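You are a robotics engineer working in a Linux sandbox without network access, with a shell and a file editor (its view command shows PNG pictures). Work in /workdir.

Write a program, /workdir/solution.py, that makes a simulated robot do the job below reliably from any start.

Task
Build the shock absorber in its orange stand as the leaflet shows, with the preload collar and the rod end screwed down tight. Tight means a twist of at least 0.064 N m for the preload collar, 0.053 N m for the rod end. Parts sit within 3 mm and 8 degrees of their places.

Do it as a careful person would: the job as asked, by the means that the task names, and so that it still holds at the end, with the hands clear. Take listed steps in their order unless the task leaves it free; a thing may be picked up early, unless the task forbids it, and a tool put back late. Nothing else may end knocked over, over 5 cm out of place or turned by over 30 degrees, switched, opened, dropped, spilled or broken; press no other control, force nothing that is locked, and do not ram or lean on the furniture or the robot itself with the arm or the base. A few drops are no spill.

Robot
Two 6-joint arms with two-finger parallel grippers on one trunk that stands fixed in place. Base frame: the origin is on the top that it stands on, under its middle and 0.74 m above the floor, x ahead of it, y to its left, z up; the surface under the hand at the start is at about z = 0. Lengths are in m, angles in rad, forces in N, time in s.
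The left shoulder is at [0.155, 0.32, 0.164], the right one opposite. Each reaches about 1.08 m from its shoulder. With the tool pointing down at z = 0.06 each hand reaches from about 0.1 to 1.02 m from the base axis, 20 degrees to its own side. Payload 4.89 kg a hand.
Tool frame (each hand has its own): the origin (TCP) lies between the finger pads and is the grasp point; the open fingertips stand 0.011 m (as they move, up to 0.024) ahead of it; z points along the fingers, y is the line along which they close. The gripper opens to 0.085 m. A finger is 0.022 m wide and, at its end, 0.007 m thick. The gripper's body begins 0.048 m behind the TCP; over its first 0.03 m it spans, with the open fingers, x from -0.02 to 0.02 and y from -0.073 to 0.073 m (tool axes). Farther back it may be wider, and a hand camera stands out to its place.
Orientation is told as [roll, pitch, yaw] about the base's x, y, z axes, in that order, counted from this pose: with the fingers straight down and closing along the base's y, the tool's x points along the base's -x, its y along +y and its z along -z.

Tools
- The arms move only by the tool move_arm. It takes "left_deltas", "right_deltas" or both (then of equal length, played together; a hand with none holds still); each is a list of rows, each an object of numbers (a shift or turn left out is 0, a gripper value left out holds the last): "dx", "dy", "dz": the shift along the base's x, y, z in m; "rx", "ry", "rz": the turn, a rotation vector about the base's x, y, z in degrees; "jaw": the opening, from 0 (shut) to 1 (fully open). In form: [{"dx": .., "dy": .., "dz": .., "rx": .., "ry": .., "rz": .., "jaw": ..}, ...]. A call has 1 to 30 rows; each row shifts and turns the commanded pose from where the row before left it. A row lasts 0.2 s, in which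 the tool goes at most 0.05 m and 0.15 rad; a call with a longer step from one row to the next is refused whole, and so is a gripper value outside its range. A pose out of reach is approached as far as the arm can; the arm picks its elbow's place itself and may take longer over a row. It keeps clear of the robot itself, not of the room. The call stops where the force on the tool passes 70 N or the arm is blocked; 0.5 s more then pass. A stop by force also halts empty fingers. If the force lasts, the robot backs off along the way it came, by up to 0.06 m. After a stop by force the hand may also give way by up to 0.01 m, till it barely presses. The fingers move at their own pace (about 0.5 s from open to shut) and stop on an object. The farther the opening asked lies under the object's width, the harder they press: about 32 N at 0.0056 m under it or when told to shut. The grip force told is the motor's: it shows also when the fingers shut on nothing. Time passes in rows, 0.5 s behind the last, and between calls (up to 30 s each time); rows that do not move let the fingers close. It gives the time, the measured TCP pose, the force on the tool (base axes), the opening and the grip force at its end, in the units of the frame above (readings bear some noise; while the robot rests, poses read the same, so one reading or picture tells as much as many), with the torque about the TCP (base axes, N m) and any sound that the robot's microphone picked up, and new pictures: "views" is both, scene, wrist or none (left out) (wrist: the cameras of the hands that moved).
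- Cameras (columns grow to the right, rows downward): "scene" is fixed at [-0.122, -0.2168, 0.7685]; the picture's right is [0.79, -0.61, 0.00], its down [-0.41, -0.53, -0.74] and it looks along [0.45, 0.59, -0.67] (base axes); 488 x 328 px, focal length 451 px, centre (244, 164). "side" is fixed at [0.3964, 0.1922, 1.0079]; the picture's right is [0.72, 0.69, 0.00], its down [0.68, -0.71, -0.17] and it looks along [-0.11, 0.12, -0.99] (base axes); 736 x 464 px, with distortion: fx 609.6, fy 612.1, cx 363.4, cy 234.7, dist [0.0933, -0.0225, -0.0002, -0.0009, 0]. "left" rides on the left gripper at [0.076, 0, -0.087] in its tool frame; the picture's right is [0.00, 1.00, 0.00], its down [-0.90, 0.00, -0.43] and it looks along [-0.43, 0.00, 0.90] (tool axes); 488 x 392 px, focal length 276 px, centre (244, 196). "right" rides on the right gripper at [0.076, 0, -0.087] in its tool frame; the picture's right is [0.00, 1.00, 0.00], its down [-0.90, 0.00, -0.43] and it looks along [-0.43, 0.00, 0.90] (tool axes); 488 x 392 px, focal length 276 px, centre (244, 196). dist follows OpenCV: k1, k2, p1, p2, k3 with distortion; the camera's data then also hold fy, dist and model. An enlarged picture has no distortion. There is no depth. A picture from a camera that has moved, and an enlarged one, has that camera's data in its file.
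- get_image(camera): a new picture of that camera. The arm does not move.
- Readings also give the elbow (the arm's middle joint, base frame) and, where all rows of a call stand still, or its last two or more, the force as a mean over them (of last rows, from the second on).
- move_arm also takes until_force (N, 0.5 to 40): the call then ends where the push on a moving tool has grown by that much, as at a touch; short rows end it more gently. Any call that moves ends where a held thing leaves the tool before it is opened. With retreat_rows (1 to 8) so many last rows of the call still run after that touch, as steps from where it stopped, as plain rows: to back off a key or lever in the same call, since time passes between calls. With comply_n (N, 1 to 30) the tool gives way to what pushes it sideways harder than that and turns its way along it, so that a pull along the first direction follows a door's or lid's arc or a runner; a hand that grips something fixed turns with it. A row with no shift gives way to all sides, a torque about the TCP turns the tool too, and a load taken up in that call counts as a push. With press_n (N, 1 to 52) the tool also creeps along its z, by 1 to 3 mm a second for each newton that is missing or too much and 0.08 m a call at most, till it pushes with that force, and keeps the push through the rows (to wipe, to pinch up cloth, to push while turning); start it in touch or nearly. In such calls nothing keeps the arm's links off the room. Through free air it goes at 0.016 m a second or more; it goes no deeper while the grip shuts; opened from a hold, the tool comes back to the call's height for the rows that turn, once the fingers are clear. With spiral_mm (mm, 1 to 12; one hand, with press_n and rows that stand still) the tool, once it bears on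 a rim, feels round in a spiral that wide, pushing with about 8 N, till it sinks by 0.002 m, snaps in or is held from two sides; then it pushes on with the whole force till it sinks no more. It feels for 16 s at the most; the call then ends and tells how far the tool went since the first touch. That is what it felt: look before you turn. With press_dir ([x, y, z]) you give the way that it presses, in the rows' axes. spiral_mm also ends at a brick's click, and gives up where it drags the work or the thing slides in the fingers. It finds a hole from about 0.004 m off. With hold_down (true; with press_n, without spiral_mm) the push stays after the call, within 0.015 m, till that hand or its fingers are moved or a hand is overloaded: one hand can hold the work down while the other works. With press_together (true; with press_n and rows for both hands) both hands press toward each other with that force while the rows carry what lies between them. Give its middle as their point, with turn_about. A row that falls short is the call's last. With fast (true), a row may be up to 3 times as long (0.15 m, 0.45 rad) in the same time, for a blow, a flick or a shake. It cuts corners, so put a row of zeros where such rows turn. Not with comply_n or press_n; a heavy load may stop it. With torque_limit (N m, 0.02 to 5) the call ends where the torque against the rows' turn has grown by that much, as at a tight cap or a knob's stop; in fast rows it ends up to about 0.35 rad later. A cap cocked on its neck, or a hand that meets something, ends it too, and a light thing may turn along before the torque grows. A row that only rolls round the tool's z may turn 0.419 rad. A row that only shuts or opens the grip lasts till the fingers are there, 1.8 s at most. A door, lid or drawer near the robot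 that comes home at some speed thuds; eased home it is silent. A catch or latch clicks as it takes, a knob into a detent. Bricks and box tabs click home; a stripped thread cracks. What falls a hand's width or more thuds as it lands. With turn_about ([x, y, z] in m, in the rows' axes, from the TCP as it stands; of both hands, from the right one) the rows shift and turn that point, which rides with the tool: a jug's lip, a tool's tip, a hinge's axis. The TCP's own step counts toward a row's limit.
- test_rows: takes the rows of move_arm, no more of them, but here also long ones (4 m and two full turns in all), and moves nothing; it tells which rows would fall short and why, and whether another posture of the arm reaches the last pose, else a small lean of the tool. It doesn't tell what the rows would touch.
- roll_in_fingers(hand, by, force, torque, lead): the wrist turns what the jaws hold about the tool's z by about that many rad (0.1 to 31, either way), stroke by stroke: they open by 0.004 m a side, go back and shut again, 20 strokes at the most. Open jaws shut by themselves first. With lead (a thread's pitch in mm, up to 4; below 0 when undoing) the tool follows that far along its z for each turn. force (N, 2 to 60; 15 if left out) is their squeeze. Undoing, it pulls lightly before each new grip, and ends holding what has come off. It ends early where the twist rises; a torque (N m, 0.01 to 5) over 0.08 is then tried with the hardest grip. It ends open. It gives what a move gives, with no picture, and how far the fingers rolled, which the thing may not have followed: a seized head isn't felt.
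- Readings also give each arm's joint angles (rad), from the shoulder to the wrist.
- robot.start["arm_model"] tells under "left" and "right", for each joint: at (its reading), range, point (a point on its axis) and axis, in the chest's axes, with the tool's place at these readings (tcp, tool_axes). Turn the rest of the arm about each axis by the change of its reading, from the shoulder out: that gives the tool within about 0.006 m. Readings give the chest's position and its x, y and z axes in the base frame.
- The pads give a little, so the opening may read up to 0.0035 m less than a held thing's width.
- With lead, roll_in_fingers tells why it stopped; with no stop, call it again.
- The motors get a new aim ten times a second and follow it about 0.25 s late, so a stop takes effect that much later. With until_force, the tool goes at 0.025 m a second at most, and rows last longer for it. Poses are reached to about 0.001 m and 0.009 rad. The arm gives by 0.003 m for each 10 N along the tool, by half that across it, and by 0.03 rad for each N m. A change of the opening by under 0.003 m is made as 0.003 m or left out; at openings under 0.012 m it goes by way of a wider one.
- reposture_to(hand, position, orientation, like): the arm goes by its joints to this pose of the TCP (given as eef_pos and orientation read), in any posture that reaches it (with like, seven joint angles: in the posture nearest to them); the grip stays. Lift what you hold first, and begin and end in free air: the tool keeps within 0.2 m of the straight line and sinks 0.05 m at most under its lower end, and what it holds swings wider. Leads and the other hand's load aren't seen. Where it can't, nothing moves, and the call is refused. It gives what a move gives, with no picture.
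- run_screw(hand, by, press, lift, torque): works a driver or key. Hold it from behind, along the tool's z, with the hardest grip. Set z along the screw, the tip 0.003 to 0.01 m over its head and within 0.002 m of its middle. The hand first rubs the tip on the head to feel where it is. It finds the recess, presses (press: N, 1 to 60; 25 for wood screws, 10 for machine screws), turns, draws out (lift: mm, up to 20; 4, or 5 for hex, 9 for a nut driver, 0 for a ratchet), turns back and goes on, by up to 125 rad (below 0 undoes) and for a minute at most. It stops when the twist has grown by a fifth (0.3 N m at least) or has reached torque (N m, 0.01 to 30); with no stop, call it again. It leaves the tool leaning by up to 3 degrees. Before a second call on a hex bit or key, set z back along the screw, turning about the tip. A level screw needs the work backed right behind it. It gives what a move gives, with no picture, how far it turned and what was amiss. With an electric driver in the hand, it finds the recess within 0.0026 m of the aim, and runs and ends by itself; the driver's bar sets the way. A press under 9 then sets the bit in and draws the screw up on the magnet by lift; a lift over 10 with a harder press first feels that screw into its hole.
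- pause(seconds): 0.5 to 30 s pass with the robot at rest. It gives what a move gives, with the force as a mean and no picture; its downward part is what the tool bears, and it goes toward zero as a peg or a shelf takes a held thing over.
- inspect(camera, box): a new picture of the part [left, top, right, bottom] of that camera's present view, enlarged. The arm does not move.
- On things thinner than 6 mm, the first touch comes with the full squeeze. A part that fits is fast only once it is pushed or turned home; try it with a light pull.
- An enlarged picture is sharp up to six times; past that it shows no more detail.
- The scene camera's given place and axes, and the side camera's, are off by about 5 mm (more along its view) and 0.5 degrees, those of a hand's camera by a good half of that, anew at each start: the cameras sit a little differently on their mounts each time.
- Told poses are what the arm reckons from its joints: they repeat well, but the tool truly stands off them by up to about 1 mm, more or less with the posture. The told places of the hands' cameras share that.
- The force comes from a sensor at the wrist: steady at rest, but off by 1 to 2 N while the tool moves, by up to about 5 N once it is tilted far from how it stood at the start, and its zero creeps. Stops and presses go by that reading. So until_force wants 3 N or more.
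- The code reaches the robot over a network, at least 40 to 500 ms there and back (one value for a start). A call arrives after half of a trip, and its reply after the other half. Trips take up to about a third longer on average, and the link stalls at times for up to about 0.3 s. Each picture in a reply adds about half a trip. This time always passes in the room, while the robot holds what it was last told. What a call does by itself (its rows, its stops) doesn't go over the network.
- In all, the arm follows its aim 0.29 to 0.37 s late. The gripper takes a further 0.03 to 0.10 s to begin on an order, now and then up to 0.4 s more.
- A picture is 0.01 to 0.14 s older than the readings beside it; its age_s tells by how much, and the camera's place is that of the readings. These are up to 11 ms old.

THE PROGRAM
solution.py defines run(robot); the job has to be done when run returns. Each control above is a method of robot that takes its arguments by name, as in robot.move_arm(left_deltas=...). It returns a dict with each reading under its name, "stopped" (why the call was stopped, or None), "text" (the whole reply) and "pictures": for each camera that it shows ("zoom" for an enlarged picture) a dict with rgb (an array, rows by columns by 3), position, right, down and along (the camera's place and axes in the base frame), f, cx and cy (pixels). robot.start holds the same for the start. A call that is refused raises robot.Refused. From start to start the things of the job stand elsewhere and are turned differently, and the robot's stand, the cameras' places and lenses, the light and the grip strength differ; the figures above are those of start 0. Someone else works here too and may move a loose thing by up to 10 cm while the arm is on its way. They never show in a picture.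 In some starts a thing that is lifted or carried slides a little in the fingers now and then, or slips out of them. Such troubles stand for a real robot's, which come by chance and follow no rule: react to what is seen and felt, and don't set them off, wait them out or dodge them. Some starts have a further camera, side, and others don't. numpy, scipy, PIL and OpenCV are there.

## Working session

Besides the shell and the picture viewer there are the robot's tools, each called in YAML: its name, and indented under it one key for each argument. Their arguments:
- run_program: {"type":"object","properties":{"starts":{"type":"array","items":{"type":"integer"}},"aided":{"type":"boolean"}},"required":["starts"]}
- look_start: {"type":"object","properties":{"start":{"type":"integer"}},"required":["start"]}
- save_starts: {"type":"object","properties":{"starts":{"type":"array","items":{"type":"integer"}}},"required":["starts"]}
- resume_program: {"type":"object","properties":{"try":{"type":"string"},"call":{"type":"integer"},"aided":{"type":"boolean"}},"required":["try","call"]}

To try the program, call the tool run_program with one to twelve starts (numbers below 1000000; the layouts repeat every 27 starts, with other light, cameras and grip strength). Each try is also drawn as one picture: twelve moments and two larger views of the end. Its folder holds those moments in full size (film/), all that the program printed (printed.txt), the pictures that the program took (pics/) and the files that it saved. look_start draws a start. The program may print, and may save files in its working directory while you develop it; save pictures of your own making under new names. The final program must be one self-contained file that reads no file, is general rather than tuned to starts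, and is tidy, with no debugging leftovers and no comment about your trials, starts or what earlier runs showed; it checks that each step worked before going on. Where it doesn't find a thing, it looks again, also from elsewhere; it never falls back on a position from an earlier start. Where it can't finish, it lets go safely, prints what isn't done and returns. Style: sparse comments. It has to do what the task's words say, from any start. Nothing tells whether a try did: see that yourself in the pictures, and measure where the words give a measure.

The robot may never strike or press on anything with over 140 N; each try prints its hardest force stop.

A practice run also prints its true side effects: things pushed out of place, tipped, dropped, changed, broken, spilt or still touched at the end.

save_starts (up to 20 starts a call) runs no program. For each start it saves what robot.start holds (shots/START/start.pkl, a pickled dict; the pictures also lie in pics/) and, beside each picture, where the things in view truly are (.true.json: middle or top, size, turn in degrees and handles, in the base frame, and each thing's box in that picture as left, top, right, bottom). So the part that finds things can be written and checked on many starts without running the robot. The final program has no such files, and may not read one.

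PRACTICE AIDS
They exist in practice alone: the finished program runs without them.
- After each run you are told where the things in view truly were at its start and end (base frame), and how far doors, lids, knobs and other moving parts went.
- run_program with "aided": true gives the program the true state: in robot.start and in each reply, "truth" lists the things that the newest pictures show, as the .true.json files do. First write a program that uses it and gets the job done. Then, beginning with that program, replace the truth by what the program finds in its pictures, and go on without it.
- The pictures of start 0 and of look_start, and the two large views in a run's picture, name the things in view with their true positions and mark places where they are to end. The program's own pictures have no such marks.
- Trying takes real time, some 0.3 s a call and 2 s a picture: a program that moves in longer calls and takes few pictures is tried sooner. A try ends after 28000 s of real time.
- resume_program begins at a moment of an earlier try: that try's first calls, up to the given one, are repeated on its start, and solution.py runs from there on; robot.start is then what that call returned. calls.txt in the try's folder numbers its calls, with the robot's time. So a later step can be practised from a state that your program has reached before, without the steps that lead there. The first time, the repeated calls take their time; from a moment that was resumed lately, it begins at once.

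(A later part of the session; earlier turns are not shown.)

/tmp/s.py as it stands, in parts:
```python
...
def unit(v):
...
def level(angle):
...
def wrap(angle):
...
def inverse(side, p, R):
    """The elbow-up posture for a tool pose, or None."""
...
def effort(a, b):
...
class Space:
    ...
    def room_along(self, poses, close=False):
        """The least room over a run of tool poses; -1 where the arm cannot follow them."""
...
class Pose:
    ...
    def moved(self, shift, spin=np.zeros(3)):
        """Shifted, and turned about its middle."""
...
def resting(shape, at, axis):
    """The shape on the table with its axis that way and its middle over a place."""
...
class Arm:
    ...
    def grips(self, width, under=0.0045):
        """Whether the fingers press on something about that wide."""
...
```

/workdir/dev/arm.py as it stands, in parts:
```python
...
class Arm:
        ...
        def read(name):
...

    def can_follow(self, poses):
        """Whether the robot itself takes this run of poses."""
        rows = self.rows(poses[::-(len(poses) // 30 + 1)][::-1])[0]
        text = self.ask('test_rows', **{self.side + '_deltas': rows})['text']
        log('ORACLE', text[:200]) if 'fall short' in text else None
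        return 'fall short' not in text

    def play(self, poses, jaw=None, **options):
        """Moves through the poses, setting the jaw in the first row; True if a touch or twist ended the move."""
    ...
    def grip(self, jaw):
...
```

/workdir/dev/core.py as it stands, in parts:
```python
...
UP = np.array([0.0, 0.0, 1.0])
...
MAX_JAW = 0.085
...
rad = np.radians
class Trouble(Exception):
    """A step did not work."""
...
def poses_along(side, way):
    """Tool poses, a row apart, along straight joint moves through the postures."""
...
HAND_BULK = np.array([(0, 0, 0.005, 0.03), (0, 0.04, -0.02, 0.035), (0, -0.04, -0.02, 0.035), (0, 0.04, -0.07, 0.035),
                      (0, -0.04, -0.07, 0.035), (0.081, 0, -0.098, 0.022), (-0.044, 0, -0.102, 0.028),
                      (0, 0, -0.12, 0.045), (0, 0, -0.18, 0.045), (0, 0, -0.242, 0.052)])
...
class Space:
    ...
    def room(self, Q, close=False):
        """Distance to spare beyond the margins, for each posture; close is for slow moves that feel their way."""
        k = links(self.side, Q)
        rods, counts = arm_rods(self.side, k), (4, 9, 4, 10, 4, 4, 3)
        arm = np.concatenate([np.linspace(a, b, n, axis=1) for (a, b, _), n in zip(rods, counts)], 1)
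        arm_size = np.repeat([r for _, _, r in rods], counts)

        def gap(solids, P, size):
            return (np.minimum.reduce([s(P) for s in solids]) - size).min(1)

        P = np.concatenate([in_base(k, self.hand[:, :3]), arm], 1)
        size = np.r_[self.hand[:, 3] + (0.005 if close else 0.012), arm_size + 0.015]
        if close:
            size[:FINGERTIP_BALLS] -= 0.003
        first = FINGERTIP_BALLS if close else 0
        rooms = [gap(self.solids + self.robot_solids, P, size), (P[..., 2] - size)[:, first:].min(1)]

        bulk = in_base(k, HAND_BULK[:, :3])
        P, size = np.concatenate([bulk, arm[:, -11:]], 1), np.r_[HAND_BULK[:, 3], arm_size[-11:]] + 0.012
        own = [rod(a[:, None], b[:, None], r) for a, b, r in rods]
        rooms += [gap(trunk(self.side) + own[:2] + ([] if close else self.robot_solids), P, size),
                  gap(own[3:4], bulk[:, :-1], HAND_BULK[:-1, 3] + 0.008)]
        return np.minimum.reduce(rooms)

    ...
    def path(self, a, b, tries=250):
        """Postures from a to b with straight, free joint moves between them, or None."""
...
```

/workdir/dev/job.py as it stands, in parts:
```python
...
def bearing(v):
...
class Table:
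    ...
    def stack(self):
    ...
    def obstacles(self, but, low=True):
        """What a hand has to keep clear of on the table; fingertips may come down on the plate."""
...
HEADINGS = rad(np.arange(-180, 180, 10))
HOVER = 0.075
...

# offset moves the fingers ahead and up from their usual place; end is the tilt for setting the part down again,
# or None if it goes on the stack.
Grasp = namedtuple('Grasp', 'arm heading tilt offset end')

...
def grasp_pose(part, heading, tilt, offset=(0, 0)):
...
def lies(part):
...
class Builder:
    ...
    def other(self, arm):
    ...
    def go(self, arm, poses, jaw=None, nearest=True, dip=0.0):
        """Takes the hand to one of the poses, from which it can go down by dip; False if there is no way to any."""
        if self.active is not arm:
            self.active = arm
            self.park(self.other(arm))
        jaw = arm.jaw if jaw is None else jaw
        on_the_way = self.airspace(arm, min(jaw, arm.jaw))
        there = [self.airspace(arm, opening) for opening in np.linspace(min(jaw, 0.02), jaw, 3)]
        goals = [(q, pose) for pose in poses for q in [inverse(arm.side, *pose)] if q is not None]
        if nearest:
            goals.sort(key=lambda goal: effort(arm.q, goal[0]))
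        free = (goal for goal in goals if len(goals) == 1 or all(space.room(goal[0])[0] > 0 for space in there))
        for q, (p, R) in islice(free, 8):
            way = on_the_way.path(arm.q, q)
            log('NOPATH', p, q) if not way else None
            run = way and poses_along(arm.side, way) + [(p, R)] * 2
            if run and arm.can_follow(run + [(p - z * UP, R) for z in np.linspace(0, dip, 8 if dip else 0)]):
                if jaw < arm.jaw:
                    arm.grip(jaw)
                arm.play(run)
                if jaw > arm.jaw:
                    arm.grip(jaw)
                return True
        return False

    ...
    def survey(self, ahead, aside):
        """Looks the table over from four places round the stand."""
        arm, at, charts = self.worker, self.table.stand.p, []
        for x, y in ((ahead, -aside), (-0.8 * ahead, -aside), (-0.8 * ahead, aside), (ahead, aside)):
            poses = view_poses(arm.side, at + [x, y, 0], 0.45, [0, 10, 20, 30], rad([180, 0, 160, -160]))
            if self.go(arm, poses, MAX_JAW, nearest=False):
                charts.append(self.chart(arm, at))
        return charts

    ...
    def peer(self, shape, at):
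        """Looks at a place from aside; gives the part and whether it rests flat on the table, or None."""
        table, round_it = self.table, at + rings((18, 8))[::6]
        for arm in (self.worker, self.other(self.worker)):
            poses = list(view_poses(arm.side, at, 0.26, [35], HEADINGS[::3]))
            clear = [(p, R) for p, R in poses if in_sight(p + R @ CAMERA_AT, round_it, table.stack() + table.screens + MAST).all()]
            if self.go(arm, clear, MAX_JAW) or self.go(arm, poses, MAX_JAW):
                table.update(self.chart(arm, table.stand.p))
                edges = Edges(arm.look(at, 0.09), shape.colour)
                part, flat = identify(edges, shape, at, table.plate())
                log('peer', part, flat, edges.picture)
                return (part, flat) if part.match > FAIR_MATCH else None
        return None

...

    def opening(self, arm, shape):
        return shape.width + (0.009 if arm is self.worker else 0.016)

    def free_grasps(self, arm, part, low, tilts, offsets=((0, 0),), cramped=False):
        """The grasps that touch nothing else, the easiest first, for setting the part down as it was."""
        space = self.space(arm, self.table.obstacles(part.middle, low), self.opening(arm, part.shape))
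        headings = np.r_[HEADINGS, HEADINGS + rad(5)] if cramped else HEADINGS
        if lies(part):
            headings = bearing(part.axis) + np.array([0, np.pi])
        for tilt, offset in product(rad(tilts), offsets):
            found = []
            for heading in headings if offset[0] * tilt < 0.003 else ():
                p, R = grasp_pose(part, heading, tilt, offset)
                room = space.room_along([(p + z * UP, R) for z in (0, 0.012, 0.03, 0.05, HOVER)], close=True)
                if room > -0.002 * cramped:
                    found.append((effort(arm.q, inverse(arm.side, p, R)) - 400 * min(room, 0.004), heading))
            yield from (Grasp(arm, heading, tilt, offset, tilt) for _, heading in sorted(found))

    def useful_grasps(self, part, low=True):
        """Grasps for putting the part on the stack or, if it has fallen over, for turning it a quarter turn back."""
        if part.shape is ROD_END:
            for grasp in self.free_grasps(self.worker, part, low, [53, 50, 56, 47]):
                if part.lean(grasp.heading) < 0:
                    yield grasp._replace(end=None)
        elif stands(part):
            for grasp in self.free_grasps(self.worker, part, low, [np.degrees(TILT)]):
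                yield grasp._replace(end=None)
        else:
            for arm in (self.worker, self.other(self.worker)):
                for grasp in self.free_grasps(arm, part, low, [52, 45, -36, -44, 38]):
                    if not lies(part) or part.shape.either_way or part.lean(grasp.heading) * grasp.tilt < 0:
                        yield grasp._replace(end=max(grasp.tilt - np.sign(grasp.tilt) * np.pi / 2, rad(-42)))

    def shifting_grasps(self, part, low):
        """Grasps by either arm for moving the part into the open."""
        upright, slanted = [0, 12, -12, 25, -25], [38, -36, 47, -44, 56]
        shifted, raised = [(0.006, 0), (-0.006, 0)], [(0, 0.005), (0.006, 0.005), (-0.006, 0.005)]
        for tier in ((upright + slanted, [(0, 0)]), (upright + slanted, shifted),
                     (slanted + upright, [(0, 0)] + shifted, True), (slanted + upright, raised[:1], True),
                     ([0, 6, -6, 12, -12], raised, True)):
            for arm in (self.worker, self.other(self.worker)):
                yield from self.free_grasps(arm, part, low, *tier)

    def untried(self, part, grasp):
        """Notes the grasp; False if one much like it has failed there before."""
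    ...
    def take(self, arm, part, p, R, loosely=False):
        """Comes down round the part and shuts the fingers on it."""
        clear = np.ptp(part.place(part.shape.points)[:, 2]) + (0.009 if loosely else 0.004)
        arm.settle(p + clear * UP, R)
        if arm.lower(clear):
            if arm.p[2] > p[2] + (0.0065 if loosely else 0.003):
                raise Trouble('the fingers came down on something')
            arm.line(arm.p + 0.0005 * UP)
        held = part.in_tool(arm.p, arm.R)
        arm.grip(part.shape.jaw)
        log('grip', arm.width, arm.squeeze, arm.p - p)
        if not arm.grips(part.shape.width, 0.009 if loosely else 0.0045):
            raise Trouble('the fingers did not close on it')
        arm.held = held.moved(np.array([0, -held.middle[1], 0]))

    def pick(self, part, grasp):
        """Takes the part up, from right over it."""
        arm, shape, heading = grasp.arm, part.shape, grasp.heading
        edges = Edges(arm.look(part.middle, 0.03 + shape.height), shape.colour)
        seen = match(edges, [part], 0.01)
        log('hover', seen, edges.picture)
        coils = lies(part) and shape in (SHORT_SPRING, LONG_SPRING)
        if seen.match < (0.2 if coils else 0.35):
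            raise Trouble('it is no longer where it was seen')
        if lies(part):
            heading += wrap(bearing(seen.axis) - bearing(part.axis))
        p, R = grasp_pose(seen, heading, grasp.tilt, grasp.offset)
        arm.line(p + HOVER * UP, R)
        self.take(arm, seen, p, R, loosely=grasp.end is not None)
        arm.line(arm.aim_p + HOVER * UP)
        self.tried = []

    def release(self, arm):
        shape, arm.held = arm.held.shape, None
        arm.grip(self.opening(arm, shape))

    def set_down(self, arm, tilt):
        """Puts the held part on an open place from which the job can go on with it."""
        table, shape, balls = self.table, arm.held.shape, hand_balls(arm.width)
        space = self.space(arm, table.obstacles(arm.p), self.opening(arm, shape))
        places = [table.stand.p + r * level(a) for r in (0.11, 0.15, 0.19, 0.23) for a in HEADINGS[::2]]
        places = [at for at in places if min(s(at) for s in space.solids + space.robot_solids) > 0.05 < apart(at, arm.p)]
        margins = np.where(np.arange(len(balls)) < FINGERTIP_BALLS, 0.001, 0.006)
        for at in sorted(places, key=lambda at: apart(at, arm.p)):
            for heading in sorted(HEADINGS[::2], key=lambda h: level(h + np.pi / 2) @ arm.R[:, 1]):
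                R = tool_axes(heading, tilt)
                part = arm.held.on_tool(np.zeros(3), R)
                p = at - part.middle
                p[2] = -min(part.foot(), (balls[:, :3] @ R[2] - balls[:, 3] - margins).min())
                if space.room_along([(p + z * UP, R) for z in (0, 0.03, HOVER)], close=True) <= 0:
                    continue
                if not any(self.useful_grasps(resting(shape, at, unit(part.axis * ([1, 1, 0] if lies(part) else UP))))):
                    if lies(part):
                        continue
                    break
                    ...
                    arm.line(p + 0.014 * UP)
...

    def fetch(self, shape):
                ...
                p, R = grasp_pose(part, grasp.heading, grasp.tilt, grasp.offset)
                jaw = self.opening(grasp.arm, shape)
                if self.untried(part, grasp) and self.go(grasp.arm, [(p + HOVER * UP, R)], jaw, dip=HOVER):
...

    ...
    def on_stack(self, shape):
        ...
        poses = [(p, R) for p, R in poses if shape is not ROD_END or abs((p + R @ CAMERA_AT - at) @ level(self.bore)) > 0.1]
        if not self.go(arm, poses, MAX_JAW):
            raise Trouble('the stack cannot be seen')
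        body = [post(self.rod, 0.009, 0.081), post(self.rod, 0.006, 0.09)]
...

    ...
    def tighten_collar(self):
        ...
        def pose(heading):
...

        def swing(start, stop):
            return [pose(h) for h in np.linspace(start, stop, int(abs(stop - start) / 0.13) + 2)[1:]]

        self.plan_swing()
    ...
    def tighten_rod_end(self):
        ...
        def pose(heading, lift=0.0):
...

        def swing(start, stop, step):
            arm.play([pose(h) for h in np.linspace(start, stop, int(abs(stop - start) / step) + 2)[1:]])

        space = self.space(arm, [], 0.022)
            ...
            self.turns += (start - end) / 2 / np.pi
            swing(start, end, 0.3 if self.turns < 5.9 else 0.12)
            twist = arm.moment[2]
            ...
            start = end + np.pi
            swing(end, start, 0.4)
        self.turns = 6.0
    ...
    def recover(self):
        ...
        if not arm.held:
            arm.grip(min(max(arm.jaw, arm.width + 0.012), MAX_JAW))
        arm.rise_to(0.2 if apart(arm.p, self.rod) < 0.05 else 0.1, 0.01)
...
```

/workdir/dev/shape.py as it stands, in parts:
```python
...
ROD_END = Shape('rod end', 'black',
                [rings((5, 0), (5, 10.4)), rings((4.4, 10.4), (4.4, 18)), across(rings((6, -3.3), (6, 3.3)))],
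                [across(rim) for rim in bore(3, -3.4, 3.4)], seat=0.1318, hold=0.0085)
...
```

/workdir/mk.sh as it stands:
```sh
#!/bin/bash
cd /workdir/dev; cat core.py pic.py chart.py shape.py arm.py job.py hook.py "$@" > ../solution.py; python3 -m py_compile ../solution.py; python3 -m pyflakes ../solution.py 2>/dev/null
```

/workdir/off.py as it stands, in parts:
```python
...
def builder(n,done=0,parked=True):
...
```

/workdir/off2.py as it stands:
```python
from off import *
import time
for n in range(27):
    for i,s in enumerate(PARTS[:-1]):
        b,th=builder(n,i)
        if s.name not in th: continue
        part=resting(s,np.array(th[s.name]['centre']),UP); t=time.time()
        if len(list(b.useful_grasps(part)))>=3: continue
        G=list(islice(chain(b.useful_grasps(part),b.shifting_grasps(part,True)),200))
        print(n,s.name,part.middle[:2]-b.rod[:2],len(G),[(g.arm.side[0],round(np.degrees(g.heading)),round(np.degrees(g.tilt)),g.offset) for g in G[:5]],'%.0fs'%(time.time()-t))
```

```bash
cd /workdir; cp -r dev old/dev_044; python3 - <<'E'
import re
def sub(f,a,b,n=1):
    s=open(f).read(); assert s.count(a)>=1,(f,a); 
    if n==1: assert s.count(a)==1,(f,a,s.count(a))
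    open(f,'w').write(s.replace(a,b))
A='dev/arm.py'; J='dev/job.py'; C='dev/core.py'
sub(A,'''    def can_follow(self, poses):
        """Whether the robot itself takes this run of poses."""
        rows = self.rows(poses[::-(len(poses) // 30 + 1)][::-1])[0]
''','''    def can_follow(self, poses, then=()):
        """Whether the robot itself takes this run of poses, and then those few more."""
        rows = self.rows(poses[::-(len(poses) // (30 - len(then)) + 1)][::-1] + list(then))[0]
''')
sub(C,'''gap(own[3:4], bulk[:, :-1], HAND_BULK[:-1, 3] + 0.008)]''','''gap(own[3:4], bulk[:, :-1], HAND_BULK[:-1, 3] + 0.008),
                  gap(own[3:5], bulk[:, :7], HAND_BULK[:7, 3] + 0.022)]''')
sub(J,'''        for q, (p, R) in islice(free, 8):
            way = on_the_way.path(arm.q, q)
            log('NOPATH', p, q) if not way else None
            run = way and poses_along(arm.side, way) + [(p, R)] * 2
            if run and arm.can_follow(run + [(p - z * UP, R) for z in np.linspace(0, dip, 8 if dip else 0)]):
                if jaw < arm.jaw:
                    arm.grip(jaw)
                arm.play(run)
''','''        # Fingers that open too near the robot make the arm jump: shifts along their line test the room for that.
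        spread = 0.008 if arm.held else (jaw - arm.jaw) / 2
        shifts = [spread + 0.004, -spread - 0.004, 0] if spread > 0 else []
        for q, (p, R) in islice(free, 8):
            way = on_the_way.path(arm.q, q)
            log('NOPATH', p, q) if not way else None
            probes = [(p + y * R[:, 1], R) for y in shifts]
            if dip:
                probes += [(p - z * UP, R) for z in np.linspace(0, dip, 6)[1:]] + [(at - dip * UP, R) for at, _ in probes]
            if way and arm.can_follow(poses_along(arm.side, way), probes):
                if jaw < arm.jaw:
                    arm.grip(jaw)
                arm.play(poses_along(arm.side, way) + [(p, R)] * 2)
''')
sub(J,'''            if self.go(arm, poses, MAX_JAW, nearest=False):
                charts''','''            if self.go(arm, poses, nearest=False):
                charts''')
sub(J,'''            if self.go(arm, clear, MAX_JAW) or self.go(arm, poses, MAX_JAW):''','''            if any(self.go(arm, choice, self.opening(arm, shape)) for choice in (clear, poses)):''')
sub(J,'''        if not self.go(arm, poses, MAX_JAW):
            raise Trouble('the stack cannot be seen')''','''        if not self.go(arm, poses):
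            raise Trouble('the stack cannot be seen')''')
sub(J,'''arm.grip(min(max(arm.jaw, arm.width + 0.012), MAX_JAW))''','''arm.grip(min(max(arm.jaw, arm.width + 0.009), MAX_JAW))''')
sub(J,'''        def swing(start, stop, step):
            arm.play([pose(h) for h in np.linspace(start, stop, int(abs(stop - start) / step) + 2)[1:]])
''','''        def swing(start, stop):
            arm.play([pose(h) for h in np.linspace(start, stop, int(abs(stop - start) / 0.14) + 2)[1:]])
''')
sub(J,'''swing(start, end, 0.3 if self.turns < 5.9 else 0.12)''','''swing(start, end)''')
sub(J,'''swing(end, start, 0.4)''','''swing(end, start)''')
E
sed -n 1,104p dev/chart.py; cat dev/pic.py; sed -n 110,260p dev/shape.py
```

```text
def likeness(rgb, colour):
    """How strongly each pixel shows a colour, from 0 to about 1."""
    r, g, b = np.moveaxis(rgb.astype(np.float32), -1, 0)
    high, low = np.maximum(np.maximum(r, g), b), np.minimum(np.minimum(r, g), b)
    if colour == 'white':
        return np.clip(2 * low - high, 0, None) / 255
    if colour == 'black':
        return np.clip(1 - (r + high) / 255, 0, None)
    excess = {'red': r - g - 2 * np.maximum(g - b, 0), 'orange': 4 * np.minimum(0.66 * r - g, g - b),
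              'yellow': g - b - 1.5 * np.abs(r - g), 'green': 1.5 * (g - np.maximum(r, b)),
              'blue': 1.5 * (b - np.maximum(r, g)) - 0.2 * b}[colour]
    return np.clip(excess / (high + 25), 0, 1)


def in_sight(eye, P, solids):
    rays = eye + (P - eye)[:, None] * np.linspace(0, 1, 60)[:, None]
    return np.minimum.reduce([s(rays) for s in solids]).min(1) > 0


class Chart:
    """A whole picture laid flat on the table."""
    CELL = 0.0015

    def __init__(self, picture, jaw, middle, hiding):
        self.picture, self.hiding = picture, hiding
        self.corner = np.array([middle[0] - 0.36, middle[1] - 0.54, 0.006])
        self.P = self.place(np.moveaxis(np.mgrid[:480, :720], 0, -1))
        free = np.pad(np.ones(np.array(picture.rgb.shape[:2]) - 4, np.uint8), 2)
        for ball in hand_balls(jaw)[:-8]:
            at = picture.eye + picture.tool @ (ball[:3] - CAMERA_AT)
            cv2.circle(free, picture.project(at).astype(int), int(1.2 * ball[3] * picture.scale(at)), 0, -1)
        pixels = picture.project(self.P).astype(np.float32)
        self.rgb = cv2.remap(picture.rgb, pixels, None, cv2.INTER_LINEAR, borderMode=cv2.BORDER_REPLICATE)
        steep = unit(picture.eye - self.P)[..., 2] > 0.6
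        self.seen = (cv2.remap(free, pixels, None, cv2.INTER_NEAREST) > 0) & steep
        self.ground = cv2.medianBlur(self.rgb, 45).astype(np.float32) + 8

    def place(self, cells):
        return self.corner + self.CELL * cells @ np.eye(2, 3)

    def shows(self, P):
        cells = ((P - self.corner)[:, :2].T / self.CELL).round()
        seen = ndimage.map_coordinates(cv2.erode(self.seen.astype(np.uint8), np.ones((11, 11))), cells, order=0) > 0
        return seen & in_sight(self.picture.eye, P, self.hiding)

    def strength(self, colour):
        ratio = np.log((self.rgb + 8.0) / self.ground).astype(np.float32)
        if colour == 'white':
            return np.clip(ratio.min(-1), 0, 1) * np.clip(1 - 4 * np.ptp(self.rgb, axis=-1) / (self.rgb.max(-1) + 8.0), 0, 1)
        if colour == 'black':
            return np.clip(-ratio[..., 0], 0, 1) * (np.ptp(self.rgb, axis=-1) < 0.45 * self.rgb.max(-1) + 8)
        return likeness(self.rgb, colour)

    def spots(self, colour, radius):
        """Patches of a colour that are about so large, as (strength, place), strongest first."""
        strength = self.strength(colour) * self.seen
        inner = cv2.GaussianBlur(strength, (0, 0), 0.7 * radius / self.CELL)
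        peak = inner - cv2.GaussianBlur(strength, (0, 0), 1.8 * radius / self.CELL)
        cells = np.argwhere((peak == cv2.dilate(peak, np.ones((15, 15)))) & (peak > 0.015))
        P, values = self.place(cells), peak[tuple(cells.T)]
        shown = self.shows(P)
        return sorted(zip(values[shown], P[shown]), key=lambda spot: -spot[0])

    def patches(self, colour):
        """The outlines of all that has a strong colour, as (middle, yaw, length, width)."""
        mask = ((likeness(self.rgb, colour) > 0.25) & self.seen).astype(np.uint8)
        mask = cv2.morphologyEx(mask, cv2.MORPH_CLOSE, np.ones((5, 5)))
        found = []
        for contour in cv2.findContours(mask.T.copy(), cv2.RETR_EXTERNAL, cv2.CHAIN_APPROX_SIMPLE)[0]:
            middle, size, yaw = cv2.minAreaRect(contour)
            if min(size) > 4:
                found.append((self.place(np.array(middle)), rad(yaw), *(self.CELL * np.array(size))))
        return found

    def paper_edge(self):
        """Points where, going ahead, the table gives way to something light and broad."""
        light = cv2.GaussianBlur(self.rgb.min(-1).astype(np.float32) + 8, (0, 0), 1)
        before = ndimage.maximum_filter1d(light, 15, axis=0, origin=7)
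        after = np.minimum(ndimage.maximum_filter1d(light, 5, axis=0, origin=-2), self.ground.min(-1)[np.r_[12:480, [479] * 12]])
        step = np.log(after[4:] / before[:-4]) * cv2.erode(self.seen.astype(np.uint8), np.ones((9, 3)))[2:-2]
        P = self.P[2:-2][(step > 0.2) & (step == ndimage.maximum_filter1d(step, 15, axis=0))][::2]
        return P[in_sight(self.picture.eye, P, self.hiding)] * [1, 1, 0]


def leaflet_foot(P):
    """The ends of the longest straight run among the points, drawn out to a leaflet's width."""
    best = P[:0]
    for yaw in rad(np.arange(-35, 35, 0.5)) if len(P) else ():
        ahead = P @ level(yaw)
        order = np.sort(ahead)
        first = order[np.argmax(np.searchsorted(order, order + 0.01) - np.arange(len(order)))]
        on = P[(ahead >= first) & (ahead <= first + 0.01)]
        if len(on) > len(best):
            best, along = on, level(yaw + np.pi / 2)
    if len(best) < 30:
        return None
    order = np.sort((best - best.mean(0)) @ along)
    last = np.searchsorted(order, order + 0.43)
    first = np.argmax(last - np.arange(len(order)))
    low, high = order[first], order[last[first] - 1]
    spare = max(0.42 - (high - low), 0.005)
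    return best.mean(0) + (low - spare) * along, best.mean(0) + (high + spare) * along


# ---------------------------------------------------------------- pictures

class Picture:
    """A hand camera's picture; lens is the camera's shift and turn from its told place, in the tool's axes."""

    def __init__(self, shot, tool, lens):
        self.shot, self.tool, self.rgb = shot, tool, np.ascontiguousarray(shot['rgb'])
        self.f, self.centre = shot['f'], np.array([shot['cx'], shot['cy']]) - 0.5
        self.correct(lens)

    def correct(self, lens):
        told = np.column_stack([self.shot[k] for k in ('right', 'down', 'along')])
        self.eye, self.axes = self.shot['position'] + self.tool @ lens[:3], turn(self.tool @ lens[3:]) @ told

    def project(self, P):
        d = (P - self.eye) @ self.axes
        return self.centre + self.f * d[..., :2] / np.maximum(d[..., 2:], 0.01)

    def scale(self, P):
        """Pixels to the metre at P."""
        return self.f / np.maximum((P - self.eye) @ self.axes[:, 2], 0.01)

    def ray(self, pixel):
        return unit(self.axes @ np.r_[pixel - self.centre, self.f])
    def outline(self, picture):
        """Points along the edges that the picture would show, with their normals in the picture."""
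        shape, to_eye = self.shape, unit(picture.eye - self.middle) @ self.R
        loops = [Loop(picture, self.place(piece)) for piece in shape.pieces]
        for loop, other in permutations(loops, 2):
            loop.shown &= ~other.covers(loop)
        loops += [Loop(picture, self.place(rim)) for rim, facing in shape.rims if facing @ to_eye > 0.3]
        facing = unit(shape.bore[1][0] - shape.bore[0][0]) @ to_eye if shape.bore else 0
        if abs(facing) > 0.3:
            far, near = (Loop(picture, self.place(rim)) for rim in shape.bore[::1 if facing > 0 else -1])
            far.shown = near.covers(far) & (shape is not ROD_END)
            loops += [near, far]
        return np.vstack([p.points[p.shown] for p in loops]), np.vstack([p.normals[p.shown] for p in loops])


def sample(image, pixels):
    return cv2.remap(image, pixels.astype(np.float32), None, cv2.INTER_LINEAR)


class Edges:
    """The sharp edges of a picture that border on one colour; hiding is what may stand in front of them."""

    def __init__(self, picture, colour, hiding=()):
        self.picture, self.hiding = picture, hiding
        light = np.log(picture.rgb.astype(np.float32) + 12)
        sharp = cv2.GaussianBlur(light, (0, 0), 1.3) - 0.8 * cv2.GaussianBlur(light, (0, 0), 4)
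        self.dy, self.dx = np.gradient(sharp, axis=(0, 1))
        self.grain = 3 * np.median(np.linalg.norm(self.dx, axis=-1)) + 0.004
        own = np.clip(likeness(cv2.GaussianBlur(picture.rgb, (0, 0), 1), colour) / 0.3, 0.1, 1)
        self.own = cv2.GaussianBlur(cv2.dilate(own, np.ones((9, 9))), (0, 0), 1.5)

    def outline(self, pose):
        P, N = pose.outline(self.picture)
        shown = in_sight(self.picture.eye, P, self.hiding) if self.hiding else slice(None)
        return P[shown], N[shown]

    def strength(self, dx, dy, nx, ny):
        along, aside = (np.linalg.norm(v, axis=-1) for v in (dx * nx + dy * ny, dy * nx - dx * ny))
        return np.maximum(along - aside, 0) / self.grain

    def search(self, poses, reach, keep):
        """The best of the poses, each slid across the line of sight to where it matches best."""
        picture, found = self.picture, []
        pad = int(reach * picture.scale(poses[0].middle) / 2) + 1
        maps = []
        for a in np.arange(12) * np.pi / 12:
            s = self.strength(self.dx, self.dy, np.float32(np.cos(a)), np.float32(np.sin(a)))
            s = cv2.GaussianBlur(cv2.dilate(s * s / (s * s + 1) * self.own, np.ones((3, 3))), (0, 0), 1.5)
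            maps.append(np.pad(s[::2, ::2], 2 * pad))
        for pose in poses:
            P, N = self.outline(pose)
            ways = np.round(np.arctan2(N[:, 1], N[:, 0]) / np.pi * 12).astype(int) % 12
            total = np.zeros((2 * pad + 1,) * 2, np.float32)
            for (u, v), way in zip(np.round(picture.project(P) / 2).astype(int) + pad, ways):
                window = maps[way][max(v, 0):v + 2 * pad + 1, max(u, 0):u + 2 * pad + 1]
                if window.shape == total.shape:
                    total += window
            shift = 2 * (np.array(np.unravel_index(total.argmax(), total.shape))[::-1] - pad)
            found.append((total.max() / len(P), pose, shift))
        return [(pose, shift) for _, pose, shift in sorted(found, key=lambda f: -f[0])[:keep]]

    def profiles(self, pose, width):
        """The outline's points and normals, steps outward from them (m), and the edges met at each step."""
        P, N = self.outline(pose)
        scale = self.picture.scale(P)
        steps = np.linspace(-1, 1, 33) * max(width, 1.5 / scale.mean())
        pixels = self.picture.project(P)[:, None] + N[:, None] * (steps * scale[:, None])[..., None]
        s = self.strength(sample(self.dx, pixels), sample(self.dy, pixels), N[:, :1, None], N[:, 1:, None])
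        return P, N, steps, s, sample(self.own, pixels)

    def offsets(self, pose, width):
        """For each outline point, how far outward the strongest edge near it lies, and its weight."""
        P, N, steps, s, own = self.profiles(pose, width)
        best = np.arange(len(P)), (s * own * (1 - 0.6 * (steps / steps[-1]) ** 2)).argmax(1)
        return P, N, steps[best[1]], s[best] ** 2 / (s[best] ** 2 + 1) * own[best]

    def support(self, pose):
        """The share of the outline that lies right on an edge."""
        _, _, steps, s, own = self.profiles(pose, 0.001)
        ridge = s == ndimage.maximum_filter1d(s, 7, axis=1)
        firm = s * s / (s * s + 1 + 0.05 * s.max(1, keepdims=True) ** 2)
        return (ridge * firm * own * np.exp(-(steps / 0.0004) ** 2)).max(1).mean()


FREE = np.eye(6)
ON_TABLE, TIPPING = FREE[[0, 1, 5]], FREE[[0, 1, 3, 4, 5]]


def refine(pose, edges, freedom):
    """Fits the pose to the edges; the rows of freedom are the shifts and turns allowed."""
    picture = edges.picture
    for width in (0.0012, 0.0012, 0.0008, 0.0006, 0.0004):
        P, N, gaps, weights = edges.offsets(pose, width)
        outward = unit(np.cross(np.cross(picture.eye - P, N @ picture.axes[:, :2].T), picture.eye - P))
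        rows = np.hstack([outward, np.cross(P - pose.middle, outward) / 0.02]) @ freedom.T
        step = np.zeros(len(freedom))
        for _ in range(4):
            w = weights / (1 + ((gaps - rows @ step) / (0.3 * width)) ** 2)
            step = np.linalg.solve((rows.T * w) @ rows + 0.03 * np.eye(len(step)), rows.T @ (w * gaps))
        pose = pose.moved((step @ freedom)[:3], (step @ freedom)[3:] / 0.02)
    pose.match = edges.support(pose)
    return pose


def match(edges, poses, reach, freedom=ON_TABLE, keep=4):
    """The best fit to the picture, starting from any of the poses within reach of their places."""
    picture, fits = edges.picture, []
    for pose, shift in edges.search(poses, reach, keep):
        ray = picture.ray(picture.project(pose.middle) + shift)
        ways = np.column_stack([freedom[0, :3], freedom[1, :3], -ray])
        slide = ways[:, :2] @ np.linalg.solve(ways, picture.eye - pose.middle)[:2]
        fits.append(refine(pose.moved(slide), edges, freedom))
    return max(fits, key=lambda pose: pose.match)


def resting(shape, at, axis):
    """The shape on the table with its axis that way and its middle over a place."""
    side = unit(np.cross(UP, axis)) if abs(axis[2]) < 0.999 else level(0)
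    R = np.column_stack([side, np.cross(axis, side), axis])
    p = at - axis * shape.height / 2
    return Pose(shape, [p[0], p[1], -(shape.points @ R[2]).min()], R)


def identify(edges, shape, at, plate):
    """The part as it rests near a place, and whether that is flat on the table rather than on the stand's plate."""
    slope = -0.085 if shape is ROD_END else 0.0
    headings = rad(np.arange(0, 180 if shape.either_way else 360, 10))
    kinds = [[resting(shape, at, unit(level(a) + slope * UP)) for a in headings]]
    if shape is not ROD_END:
        kinds += [[resting(shape, at, axis)] for axis in (UP, -UP)[:2 - shape.either_way]]
    fits = [(match(edges, poses, 0.02), True) for poses in kinds]
    if plate(at) < max(shape.width, shape.height) / 2 + 0.008:
        outward = min((level(a) for a in rad([0, 90, 180, 270])), key=lambda way: -plate(at + 0.02 * way))
        for poses in kinds:
            fits.append((match(edges, [pose.moved(PLATE_TOP * UP) for pose in poses], 0.02), False))
            propped = [pose.moved(0.0035 * UP, a * np.cross(UP, outward)) for pose in poses for a in rad([12, 22])]
            fits.append((match(edges, propped, 0.02, TIPPING), False))

    def merit(fit):
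        pose, flat = fit
        points = pose.place(shape.points)
        sunk = plate(points[points[:, 2] < 0.004]).min(initial=1) < -0.002
        afloat = pose.foot() > 0.005 and plate(pose.middle * [1, 1, 0]) > 0
        return pose.match + 0.04 * (pose.axis[2] > 0.9) + 0.07 * flat - 0.15 * (sunk or afloat)

    log('identify', shape.name, np.round([f[0].match for f in fits], 2), np.round([merit(f) for f in fits], 2))
    return max(fits, key=merit)
```

```bash
cd /workdir; python3 - <<'E'
def sub(f,a,b):
    s=open(f).read(); assert s.count(a)==1,(f,a,s.count(a))
    open(f,'w').write(s.replace(a,b))
J='dev/job.py'
sub(J,'''# offset moves the fingers ahead and up from their usual place; end is the tilt for setting the part down again,
# or None if it goes on the stack.
Grasp = namedtuple('Grasp', 'arm heading tilt offset end')''','''# offset moves the fingers ahead and up from their usual place; skew is by how much they turn a lying part as they
# shut; end is the tilt for setting the part down again, or None if it goes on the stack.
Grasp = namedtuple('Grasp', 'arm heading tilt offset skew end')''')
sub(J,'''    def opening(self, arm, shape):
        return shape.width + (0.009 if arm is self.worker else 0.016)

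    def free_grasps(self, arm, part, low, tilts, offsets=((0, 0),), cramped=False):
        """The grasps that touch nothing else, the easiest first, for setting the part down as it was."""
        space = self.space(arm, self.table.obstacles(part.middle, low), self.opening(arm, part.shape))
        headings = np.r_[HEADINGS, HEADINGS + rad(5)] if cramped else HEADINGS
        if lies(part):
            headings = bearing(part.axis) + np.array([0, np.pi])
''','''    def opening(self, arm, shape, skew=0.0):
        return shape.width / np.cos(skew) + 0.022 * abs(np.tan(skew)) + (0.009 if arm is self.worker else 0.016)

    def free_grasps(self, arm, part, low, tilts, offsets=((0, 0),), cramped=False, skew=0.0):
        """The grasps that touch nothing else, the easiest first, for setting the part down as it was."""
        space = self.space(arm, self.table.obstacles(part.middle, low), self.opening(arm, part.shape, skew))
        headings = np.r_[HEADINGS, HEADINGS + rad(5)] if cramped else HEADINGS
        if lies(part):
            headings = bearing(part.axis) + skew + np.array([0, np.pi])
''')
sub(J,'''Grasp(arm, heading, tilt, offset, tilt) for''','''Grasp(arm, heading, tilt, offset, skew, tilt) for''')
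sub(J,'''        for tier in ((upright + slanted, [(0, 0)]), (upright + slanted, shifted),
                     (slanted + upright, [(0, 0)] + shifted, True), (slanted + upright, raised[:1], True),
                     ([0, 6, -6, 12, -12], raised, True)):
            for arm in (self.worker, self.other(self.worker)):
                yield from self.free_grasps(arm, part, low, *tier)''','''        tiers = [(upright + slanted, [(0, 0)]), (upright + slanted, shifted)]
        if lies(part):
            tiers += [(upright + slanted, [(0, 0)], False, skew) for skew in rad([17, -17, 32, -32])]
        tiers += [(slanted + upright, [(0, 0)] + shifted, True), (slanted + upright, raised[:1], True),
                  ([0, 6, -6, 12, -12], raised, True)]
        for tier, arm in product(tiers, (self.worker, self.other(self.worker))):
            yield from self.free_grasps(arm, part, low, *tier)''')
sub(J,'''        self.take(arm, seen, p, R, loosely=grasp.end is not None)''','''        self.take(arm, seen.moved(0 * UP, grasp.skew * UP), p, R, loosely=grasp.end is not None)''')
sub(J,'''jaw = self.opening(grasp.arm, shape)''','''jaw = self.opening(grasp.arm, shape, grasp.skew)''')
E
./mk.sh; cat > off4.py <<'E'
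from off import *
import time
b,th=builder(6,6)
part=resting(ROD_END,np.array([.1848,.3883,0]),unit(np.array([.55,-.83,-.085])))
t=time.time()
for g in chain(b.useful_grasps(part),b.shifting_grasps(part,True)):
    p,R=grasp_pose(part,g.heading,g.tilt,g.offset); sp=b.space(g.arm,[],b.opening(g.arm,ROD_END,g.skew))
    print(g.arm.side,round(np.degrees(wrap(g.heading))),round(np.degrees(g.tilt)),g.offset,round(np.degrees(g.skew)),'%.3f'%sp.room_along([(p+z*UP,R) for z in(.02,.05,HOVER)],close=False))
print(time.time()-t)
E
python3 off4.py; python3 off2.py
```

```text
right 107 12 (0, 0) -17 -0.017
right -73 -12 (0, 0) -17 -0.017
right 92 25 (0, 0) -32 -0.021
right -88 -25 (0, 0) -32 -0.021
right 124 12 (0.006, 0) 0 -0.012
right 124 6 (-0.006, 0.005) 0 -0.010
right 124 12 (0.006, 0.005) 0 -0.012
0.3746793270111084
0 preload collar [-0.05   0.023] 200 [('r', 0, 0, (0, 0)), ('r', 10, 0, (0, 0)), ('r', 20, 12, (0, 0)), ('r', -160, -12, (0, 0)), ('r', 30, 25, (0, 0))] 7s
3 preload collar [-0.003  0.204] 200 [('r', 140, 39, (0, 0)), ('r', 150, 39, (0, 0)), ('r', 110, 12, (0, 0)), ('r', 120, 12, (0, 0)), ('r', 100, 12, (0, 0))] 1s
5 bump stop [-0.04  -0.007] 16 [('r', 40, 38, (-0.006, 0)), ('r', -145, -36, (0.006, 0)), ('r', 35, 25, (-0.006, 0)), ('r', -145, -25, (0.006, 0)), ('r', -10, 6, (0, 0.005))] 8s
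5 long spring [-0.013  0.077] 200 [('r', -140, 0, (0, 0)), ('r', -130, 0, (0, 0)), ('r', -120, 0, (0, 0)), ('r', -110, 0, (0, 0)), ('r', 160, 0, (0, 0))] 3s
6 long spring [-0.053  0.232] 200 [('r', 140, 39, (0, 0)), ('r', 120, 25, (0, 0)), ('r', -60, -25, (0, 0)), ('r', 140, 38, (0, 0)), ('r', -50, -36, (0, 0))] 2s
8 long spring [-0.092  0.022] 200 [('r', 90, 39, (0, 0)), ('r', 60, 39, (0, 0)), ('r', -160, 12, (0, 0)), ('r', -170, 12, (0, 0)), ('r', 90, 12, (0, 0))] 3s
9 bump stop [0.02  0.189] 200 [('r', -160, 0, (0, 0)), ('r', -150, 0, (0, 0)), ('r', -170, 0, (0, 0)), ('r', -140, 0, (0, 0)), ('r', -180, 0, (0, 0))] 1s
9 long spring [-0.01   0.107] 200 [('r', 20, 39, (0, 0)), ('r', 30, 39, (0, 0)), ('r', -160, 0, (0, 0)), ('r', -150, 0, (0, 0)), ('r', -170, 0, (0, 0))] 1s
11 spring seat [-0.038  0.08 ] 200 [('r', 30, 39, (0, 0)), ('r', -170, 39, (0, 0)), ('r', -130, 0, (0, 0)), ('r', -120, 0, (0, 0)), ('r', -180, 0, (0, 0))] 1s
14 bump stop [-0.037 -0.035] 200 [('l', -120, -44, (0.006, 0)), ('l', 60, 38, (-0.006, 0)), ('l', 55, 38, (-0.006, 0)), ('l', 65, 38, (-0.006, 0)), ('l', 50, 38, (-0.006, 0))] 14s
15 spring coupler [-0.047  0.094] 200 [('r', -180, 39, (0, 0)), ('r', 150, 12, (0, 0)), ('r', 140, 12, (0, 0)), ('r', 130, 12, (0, 0)), ('r', 120, 12, (0, 0))] 3s
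15 long spring [0.172 0.137] 200 [('r', 80, 39, (0, 0)), ('r', 0, 39, (0, 0)), ('r', 90, 12, (0, 0)), ('r', 80, 12, (0, 0)), ('r', -120, -12, (0, 0))] 1s
17 bump stop [0.04  0.024] 200 [('r', -180, 25, (0, 0)), ('r', 0, -25, (0, 0)), ('r', 10, -25, (0, 0)), ('r', 0, -36, (0, 0)), ('r', 10, -36, (0, 0))] 5s
17 long spring [-0.012  0.059] 200 [('r', -120, 0, (0, 0)), ('r', -110, 0, (0, 0)), ('r', -100, 0, (0, 0)), ('r', 140, 0, (0, 0)), ('r', -50, 0, (0, 0))] 3s
19 long spring [0.008 0.077] 200 [('r', 170, 39, (0, 0)), ('r', -180, 39, (0, 0)), ('r', -150, 0, (0, 0)), ('r', -140, 0, (0, 0)), ('r', -130, 0, (0, 0))] 1s
20 spring coupler [0.041 0.069] 200 [('r', 160, 39, (0, 0)), ('r', 150, 39, (0, 0)), ('r', -150, 0, (0, 0)), ('r', -160, 0, (0, 0)), ('r', -170, 0, (0, 0))] 1s
20 bump stop [-0.016  0.068] 200 [('r', -130, 0, (0, 0)), ('r', -120, 0, (0, 0)), ('r', -110, 0, (0, 0)), ('r', -100, 0, (0, 0)), ('r', 140, 0, (0, 0))] 3s
24 spring seat [-0.073  0.013] 200 [('r', 50, 39, (0, 0)), ('r', -140, 0, (0, 0)), ('r', -150, 0, (0, 0)), ('r', -60, 0, (0, 0)), ('r', -50, 0, (0, 0))] 3s
```

```bash
cd /workdir; python3 - <<'E'
def sub(f,a,b):
    s=open(f).read(); assert s.count(a)==1,(f,a,s.count(a))
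    open(f,'w').write(s.replace(a,b))
J='dev/job.py'
s=open(J).read()
a=s.index('    def opening(self'); b=s.index('    def useful_grasps')
s=s[:a]+'''    def opening(self, arm, width):
        return width + (0.009 if arm is self.worker else 0.016)

    def free_grasps(self, arm, part, low, tilts, offsets=((0, 0),), cramped=False):
        """The grasps that touch nothing else, the easiest first, for setting the part down as it was."""
        solids, shape, spaces = self.table.obstacles(part.middle, low), part.shape, {}
        ways = [(heading, shape.width) for heading in (np.r_[HEADINGS, HEADINGS + rad(5)] if cramped else HEADINGS)]
        if lies(part):
            ways = [(bearing(part.axis) + half, shape.width) for half in (0, np.pi)]
            spokes = (shape.points - shape.hold * UP) @ part.R.T
            ways += [(heading, 2 * np.abs(spokes @ level(heading + np.pi / 2)).max()) for heading in HEADINGS if cramped]
        for tilt, offset in product(rad(tilts), offsets):
            found = []
            for heading, width in ways if offset[0] * tilt < 0.003 else ():
                jaw, (p, R) = self.opening(arm, width), grasp_pose(part, heading, tilt, offset)
                spaces[jaw] = spaces.get(jaw) or self.space(arm, solids, jaw)
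                room = spaces[jaw].room_along([(p + z * UP, R) for z in (0, 0.012, 0.03, 0.05, HOVER)], close=True)
                if room > -0.002 * cramped:
                    found.append((effort(arm.q, inverse(arm.side, p, R)) - 400 * min(room, 0.004), heading, jaw))
            yield from (Grasp(arm, heading, tilt, offset, jaw, tilt) for _, heading, jaw in sorted(found))

'''+s[b:]
open(J,'w').write(s)
sub(J,'''# offset moves the fingers ahead and up from their usual place; skew is by how much they turn a lying part as they
# shut; end is the tilt for setting the part down again, or None if it goes on the stack.
Grasp = namedtuple('Grasp', 'arm heading tilt offset skew end')''','''# offset moves the fingers ahead and up from their usual place; end is the tilt for setting the part down again,
# or None if it goes on the stack.
Grasp = namedtuple('Grasp', 'arm heading tilt offset jaw end')''')
sub(J,'''        tiers = [(upright + slanted, [(0, 0)]), (upright + slanted, shifted)]
        if lies(part):
            tiers += [(upright + slanted, [(0, 0)], False, skew) for skew in rad([17, -17, 32, -32])]
        tiers += [(slanted + upright, [(0, 0)] + shifted, True), (slanted + upright, raised[:1], True),
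                  ([0, 6, -6, 12, -12], raised, True)]
''','''        tiers = [(upright + slanted, [(0, 0)]), (upright + slanted, shifted), (slanted + upright, [(0, 0)] + shifted, True),
                 (slanted + upright, raised[:1], True), ([0, 6, -6, 12, -12], raised, True)]
''')
sub(J,'''seen.moved(0 * UP, grasp.skew * UP)''','''seen''')
sub(J,'''                jaw = self.opening(grasp.arm, shape, grasp.skew)
                if self.untried(part, grasp) and self.go(grasp.arm, [(p + HOVER * UP, R)], jaw, dip=HOVER):''','''                if self.untried(part, grasp) and self.go(grasp.arm, [(p + HOVER * UP, R)], grasp.jaw, dip=HOVER):''')
sub(J,'''self.go(arm, choice, self.opening(arm, shape))''','''self.go(arm, choice, self.opening(arm, shape.width))''')
sub(J,'''        shape, arm.held = arm.held.shape, None
        arm.grip(self.opening(arm, shape))''','''        shape, arm.held = arm.held.shape, None
        arm.grip(self.opening(arm, max(shape.width, arm.width)))''')
sub(J,'''table.obstacles(arm.p), self.opening(arm, shape))''','''table.obstacles(arm.p), self.opening(arm, max(shape.width, arm.width)))''')
sub(J,'''        if not arm.grips(part.shape.width, 0.009 if loosely else 0.0045):''','''        if not arm.grips(arm.width if loosely and lies(part) else part.shape.width, 0.009 if loosely else 0.0045):''')
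E
./mk.sh; sed -i 's/b.opening(g.arm,ROD_END,g.skew)/g.jaw/; s/round(np.degrees(g.skew))/round(g.jaw,3)/' off4.py; python3 off4.py | head -50
```

```text
right 20 0 (0.006, 0) 0.046 -0.011
right -70 0 (0.006, 0) 0.027 -0.016
right 30 0 (0.006, 0) 0.047 -0.006
right 40 0 (0.006, 0) 0.047 -0.013
right 120 0 (-0.006, 0) 0.023 -0.009
right -140 0 (-0.006, 0) 0.047 -0.013
right 110 0 (-0.006, 0) 0.027 -0.016
right -140 12 (0, 0) 0.047 -0.012
right 110 12 (0, 0) 0.027 -0.015
right -150 12 (0, 0) 0.047 -0.009
right -130 12 (0, 0) 0.046 -0.018
right 100 12 (0, 0) 0.031 -0.020
right -140 12 (0.006, 0) 0.047 -0.017
right 110 12 (0.006, 0) 0.027 -0.019
right 120 12 (0.006, 0) 0.023 -0.014
right 124 12 (0.006, 0) 0.019 -0.012
right -140 12 (-0.006, 0) 0.047 -0.007
right 100 12 (-0.006, 0) 0.031 -0.017
right -150 12 (-0.006, 0) 0.047 -0.007
right 110 12 (-0.006, 0) 0.027 -0.010
right -130 12 (-0.006, 0) 0.046 -0.014
right -20 -12 (0, 0) 0.036 -0.002
right -10 -12 (0, 0) 0.04 -0.002
right 0 -12 (0, 0) 0.043 -0.001
right 10 -12 (0, 0) 0.045 -0.000
right 30 -12 (0, 0) 0.047 -0.006
right 40 -12 (0, 0) 0.047 -0.012
right 20 -12 (0, 0) 0.046 0.001
right -70 -12 (0, 0) 0.027 -0.015
right -80 -12 (0, 0) 0.031 -0.020
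right 50 -12 (0, 0) 0.046 -0.018
right -20 -12 (0.006, 0) 0.036 0.004
right -10 -12 (0.006, 0) 0.04 0.004
right 0 -12 (0.006, 0) 0.043 0.004
right -80 -12 (0.006, 0) 0.031 -0.017
right -70 -12 (0.006, 0) 0.027 -0.010
right 40 -12 (0.006, 0) 0.047 -0.007
right 30 -12 (0.006, 0) 0.047 -0.000
right 10 -12 (0.006, 0) 0.045 0.005
right 20 -12 (0.006, 0) 0.046 0.007
right 50 -12 (0.006, 0) 0.046 -0.014
right -20 -12 (-0.006, 0) 0.036 -0.008
right -10 -12 (-0.006, 0) 0.04 -0.008
right 0 -12 (-0.006, 0) 0.043 -0.007
right 10 -12 (-0.006, 0) 0.045 -0.005
right 20 -12 (-0.006, 0) 0.046 -0.005
right 30 -12 (-0.006, 0) 0.047 -0.011
right 40 -12 (-0.006, 0) 0.047 -0.017
right -70 -12 (-0.006, 0) 0.027 -0.019
right -150 25 (0, 0) 0.047 0.000
```

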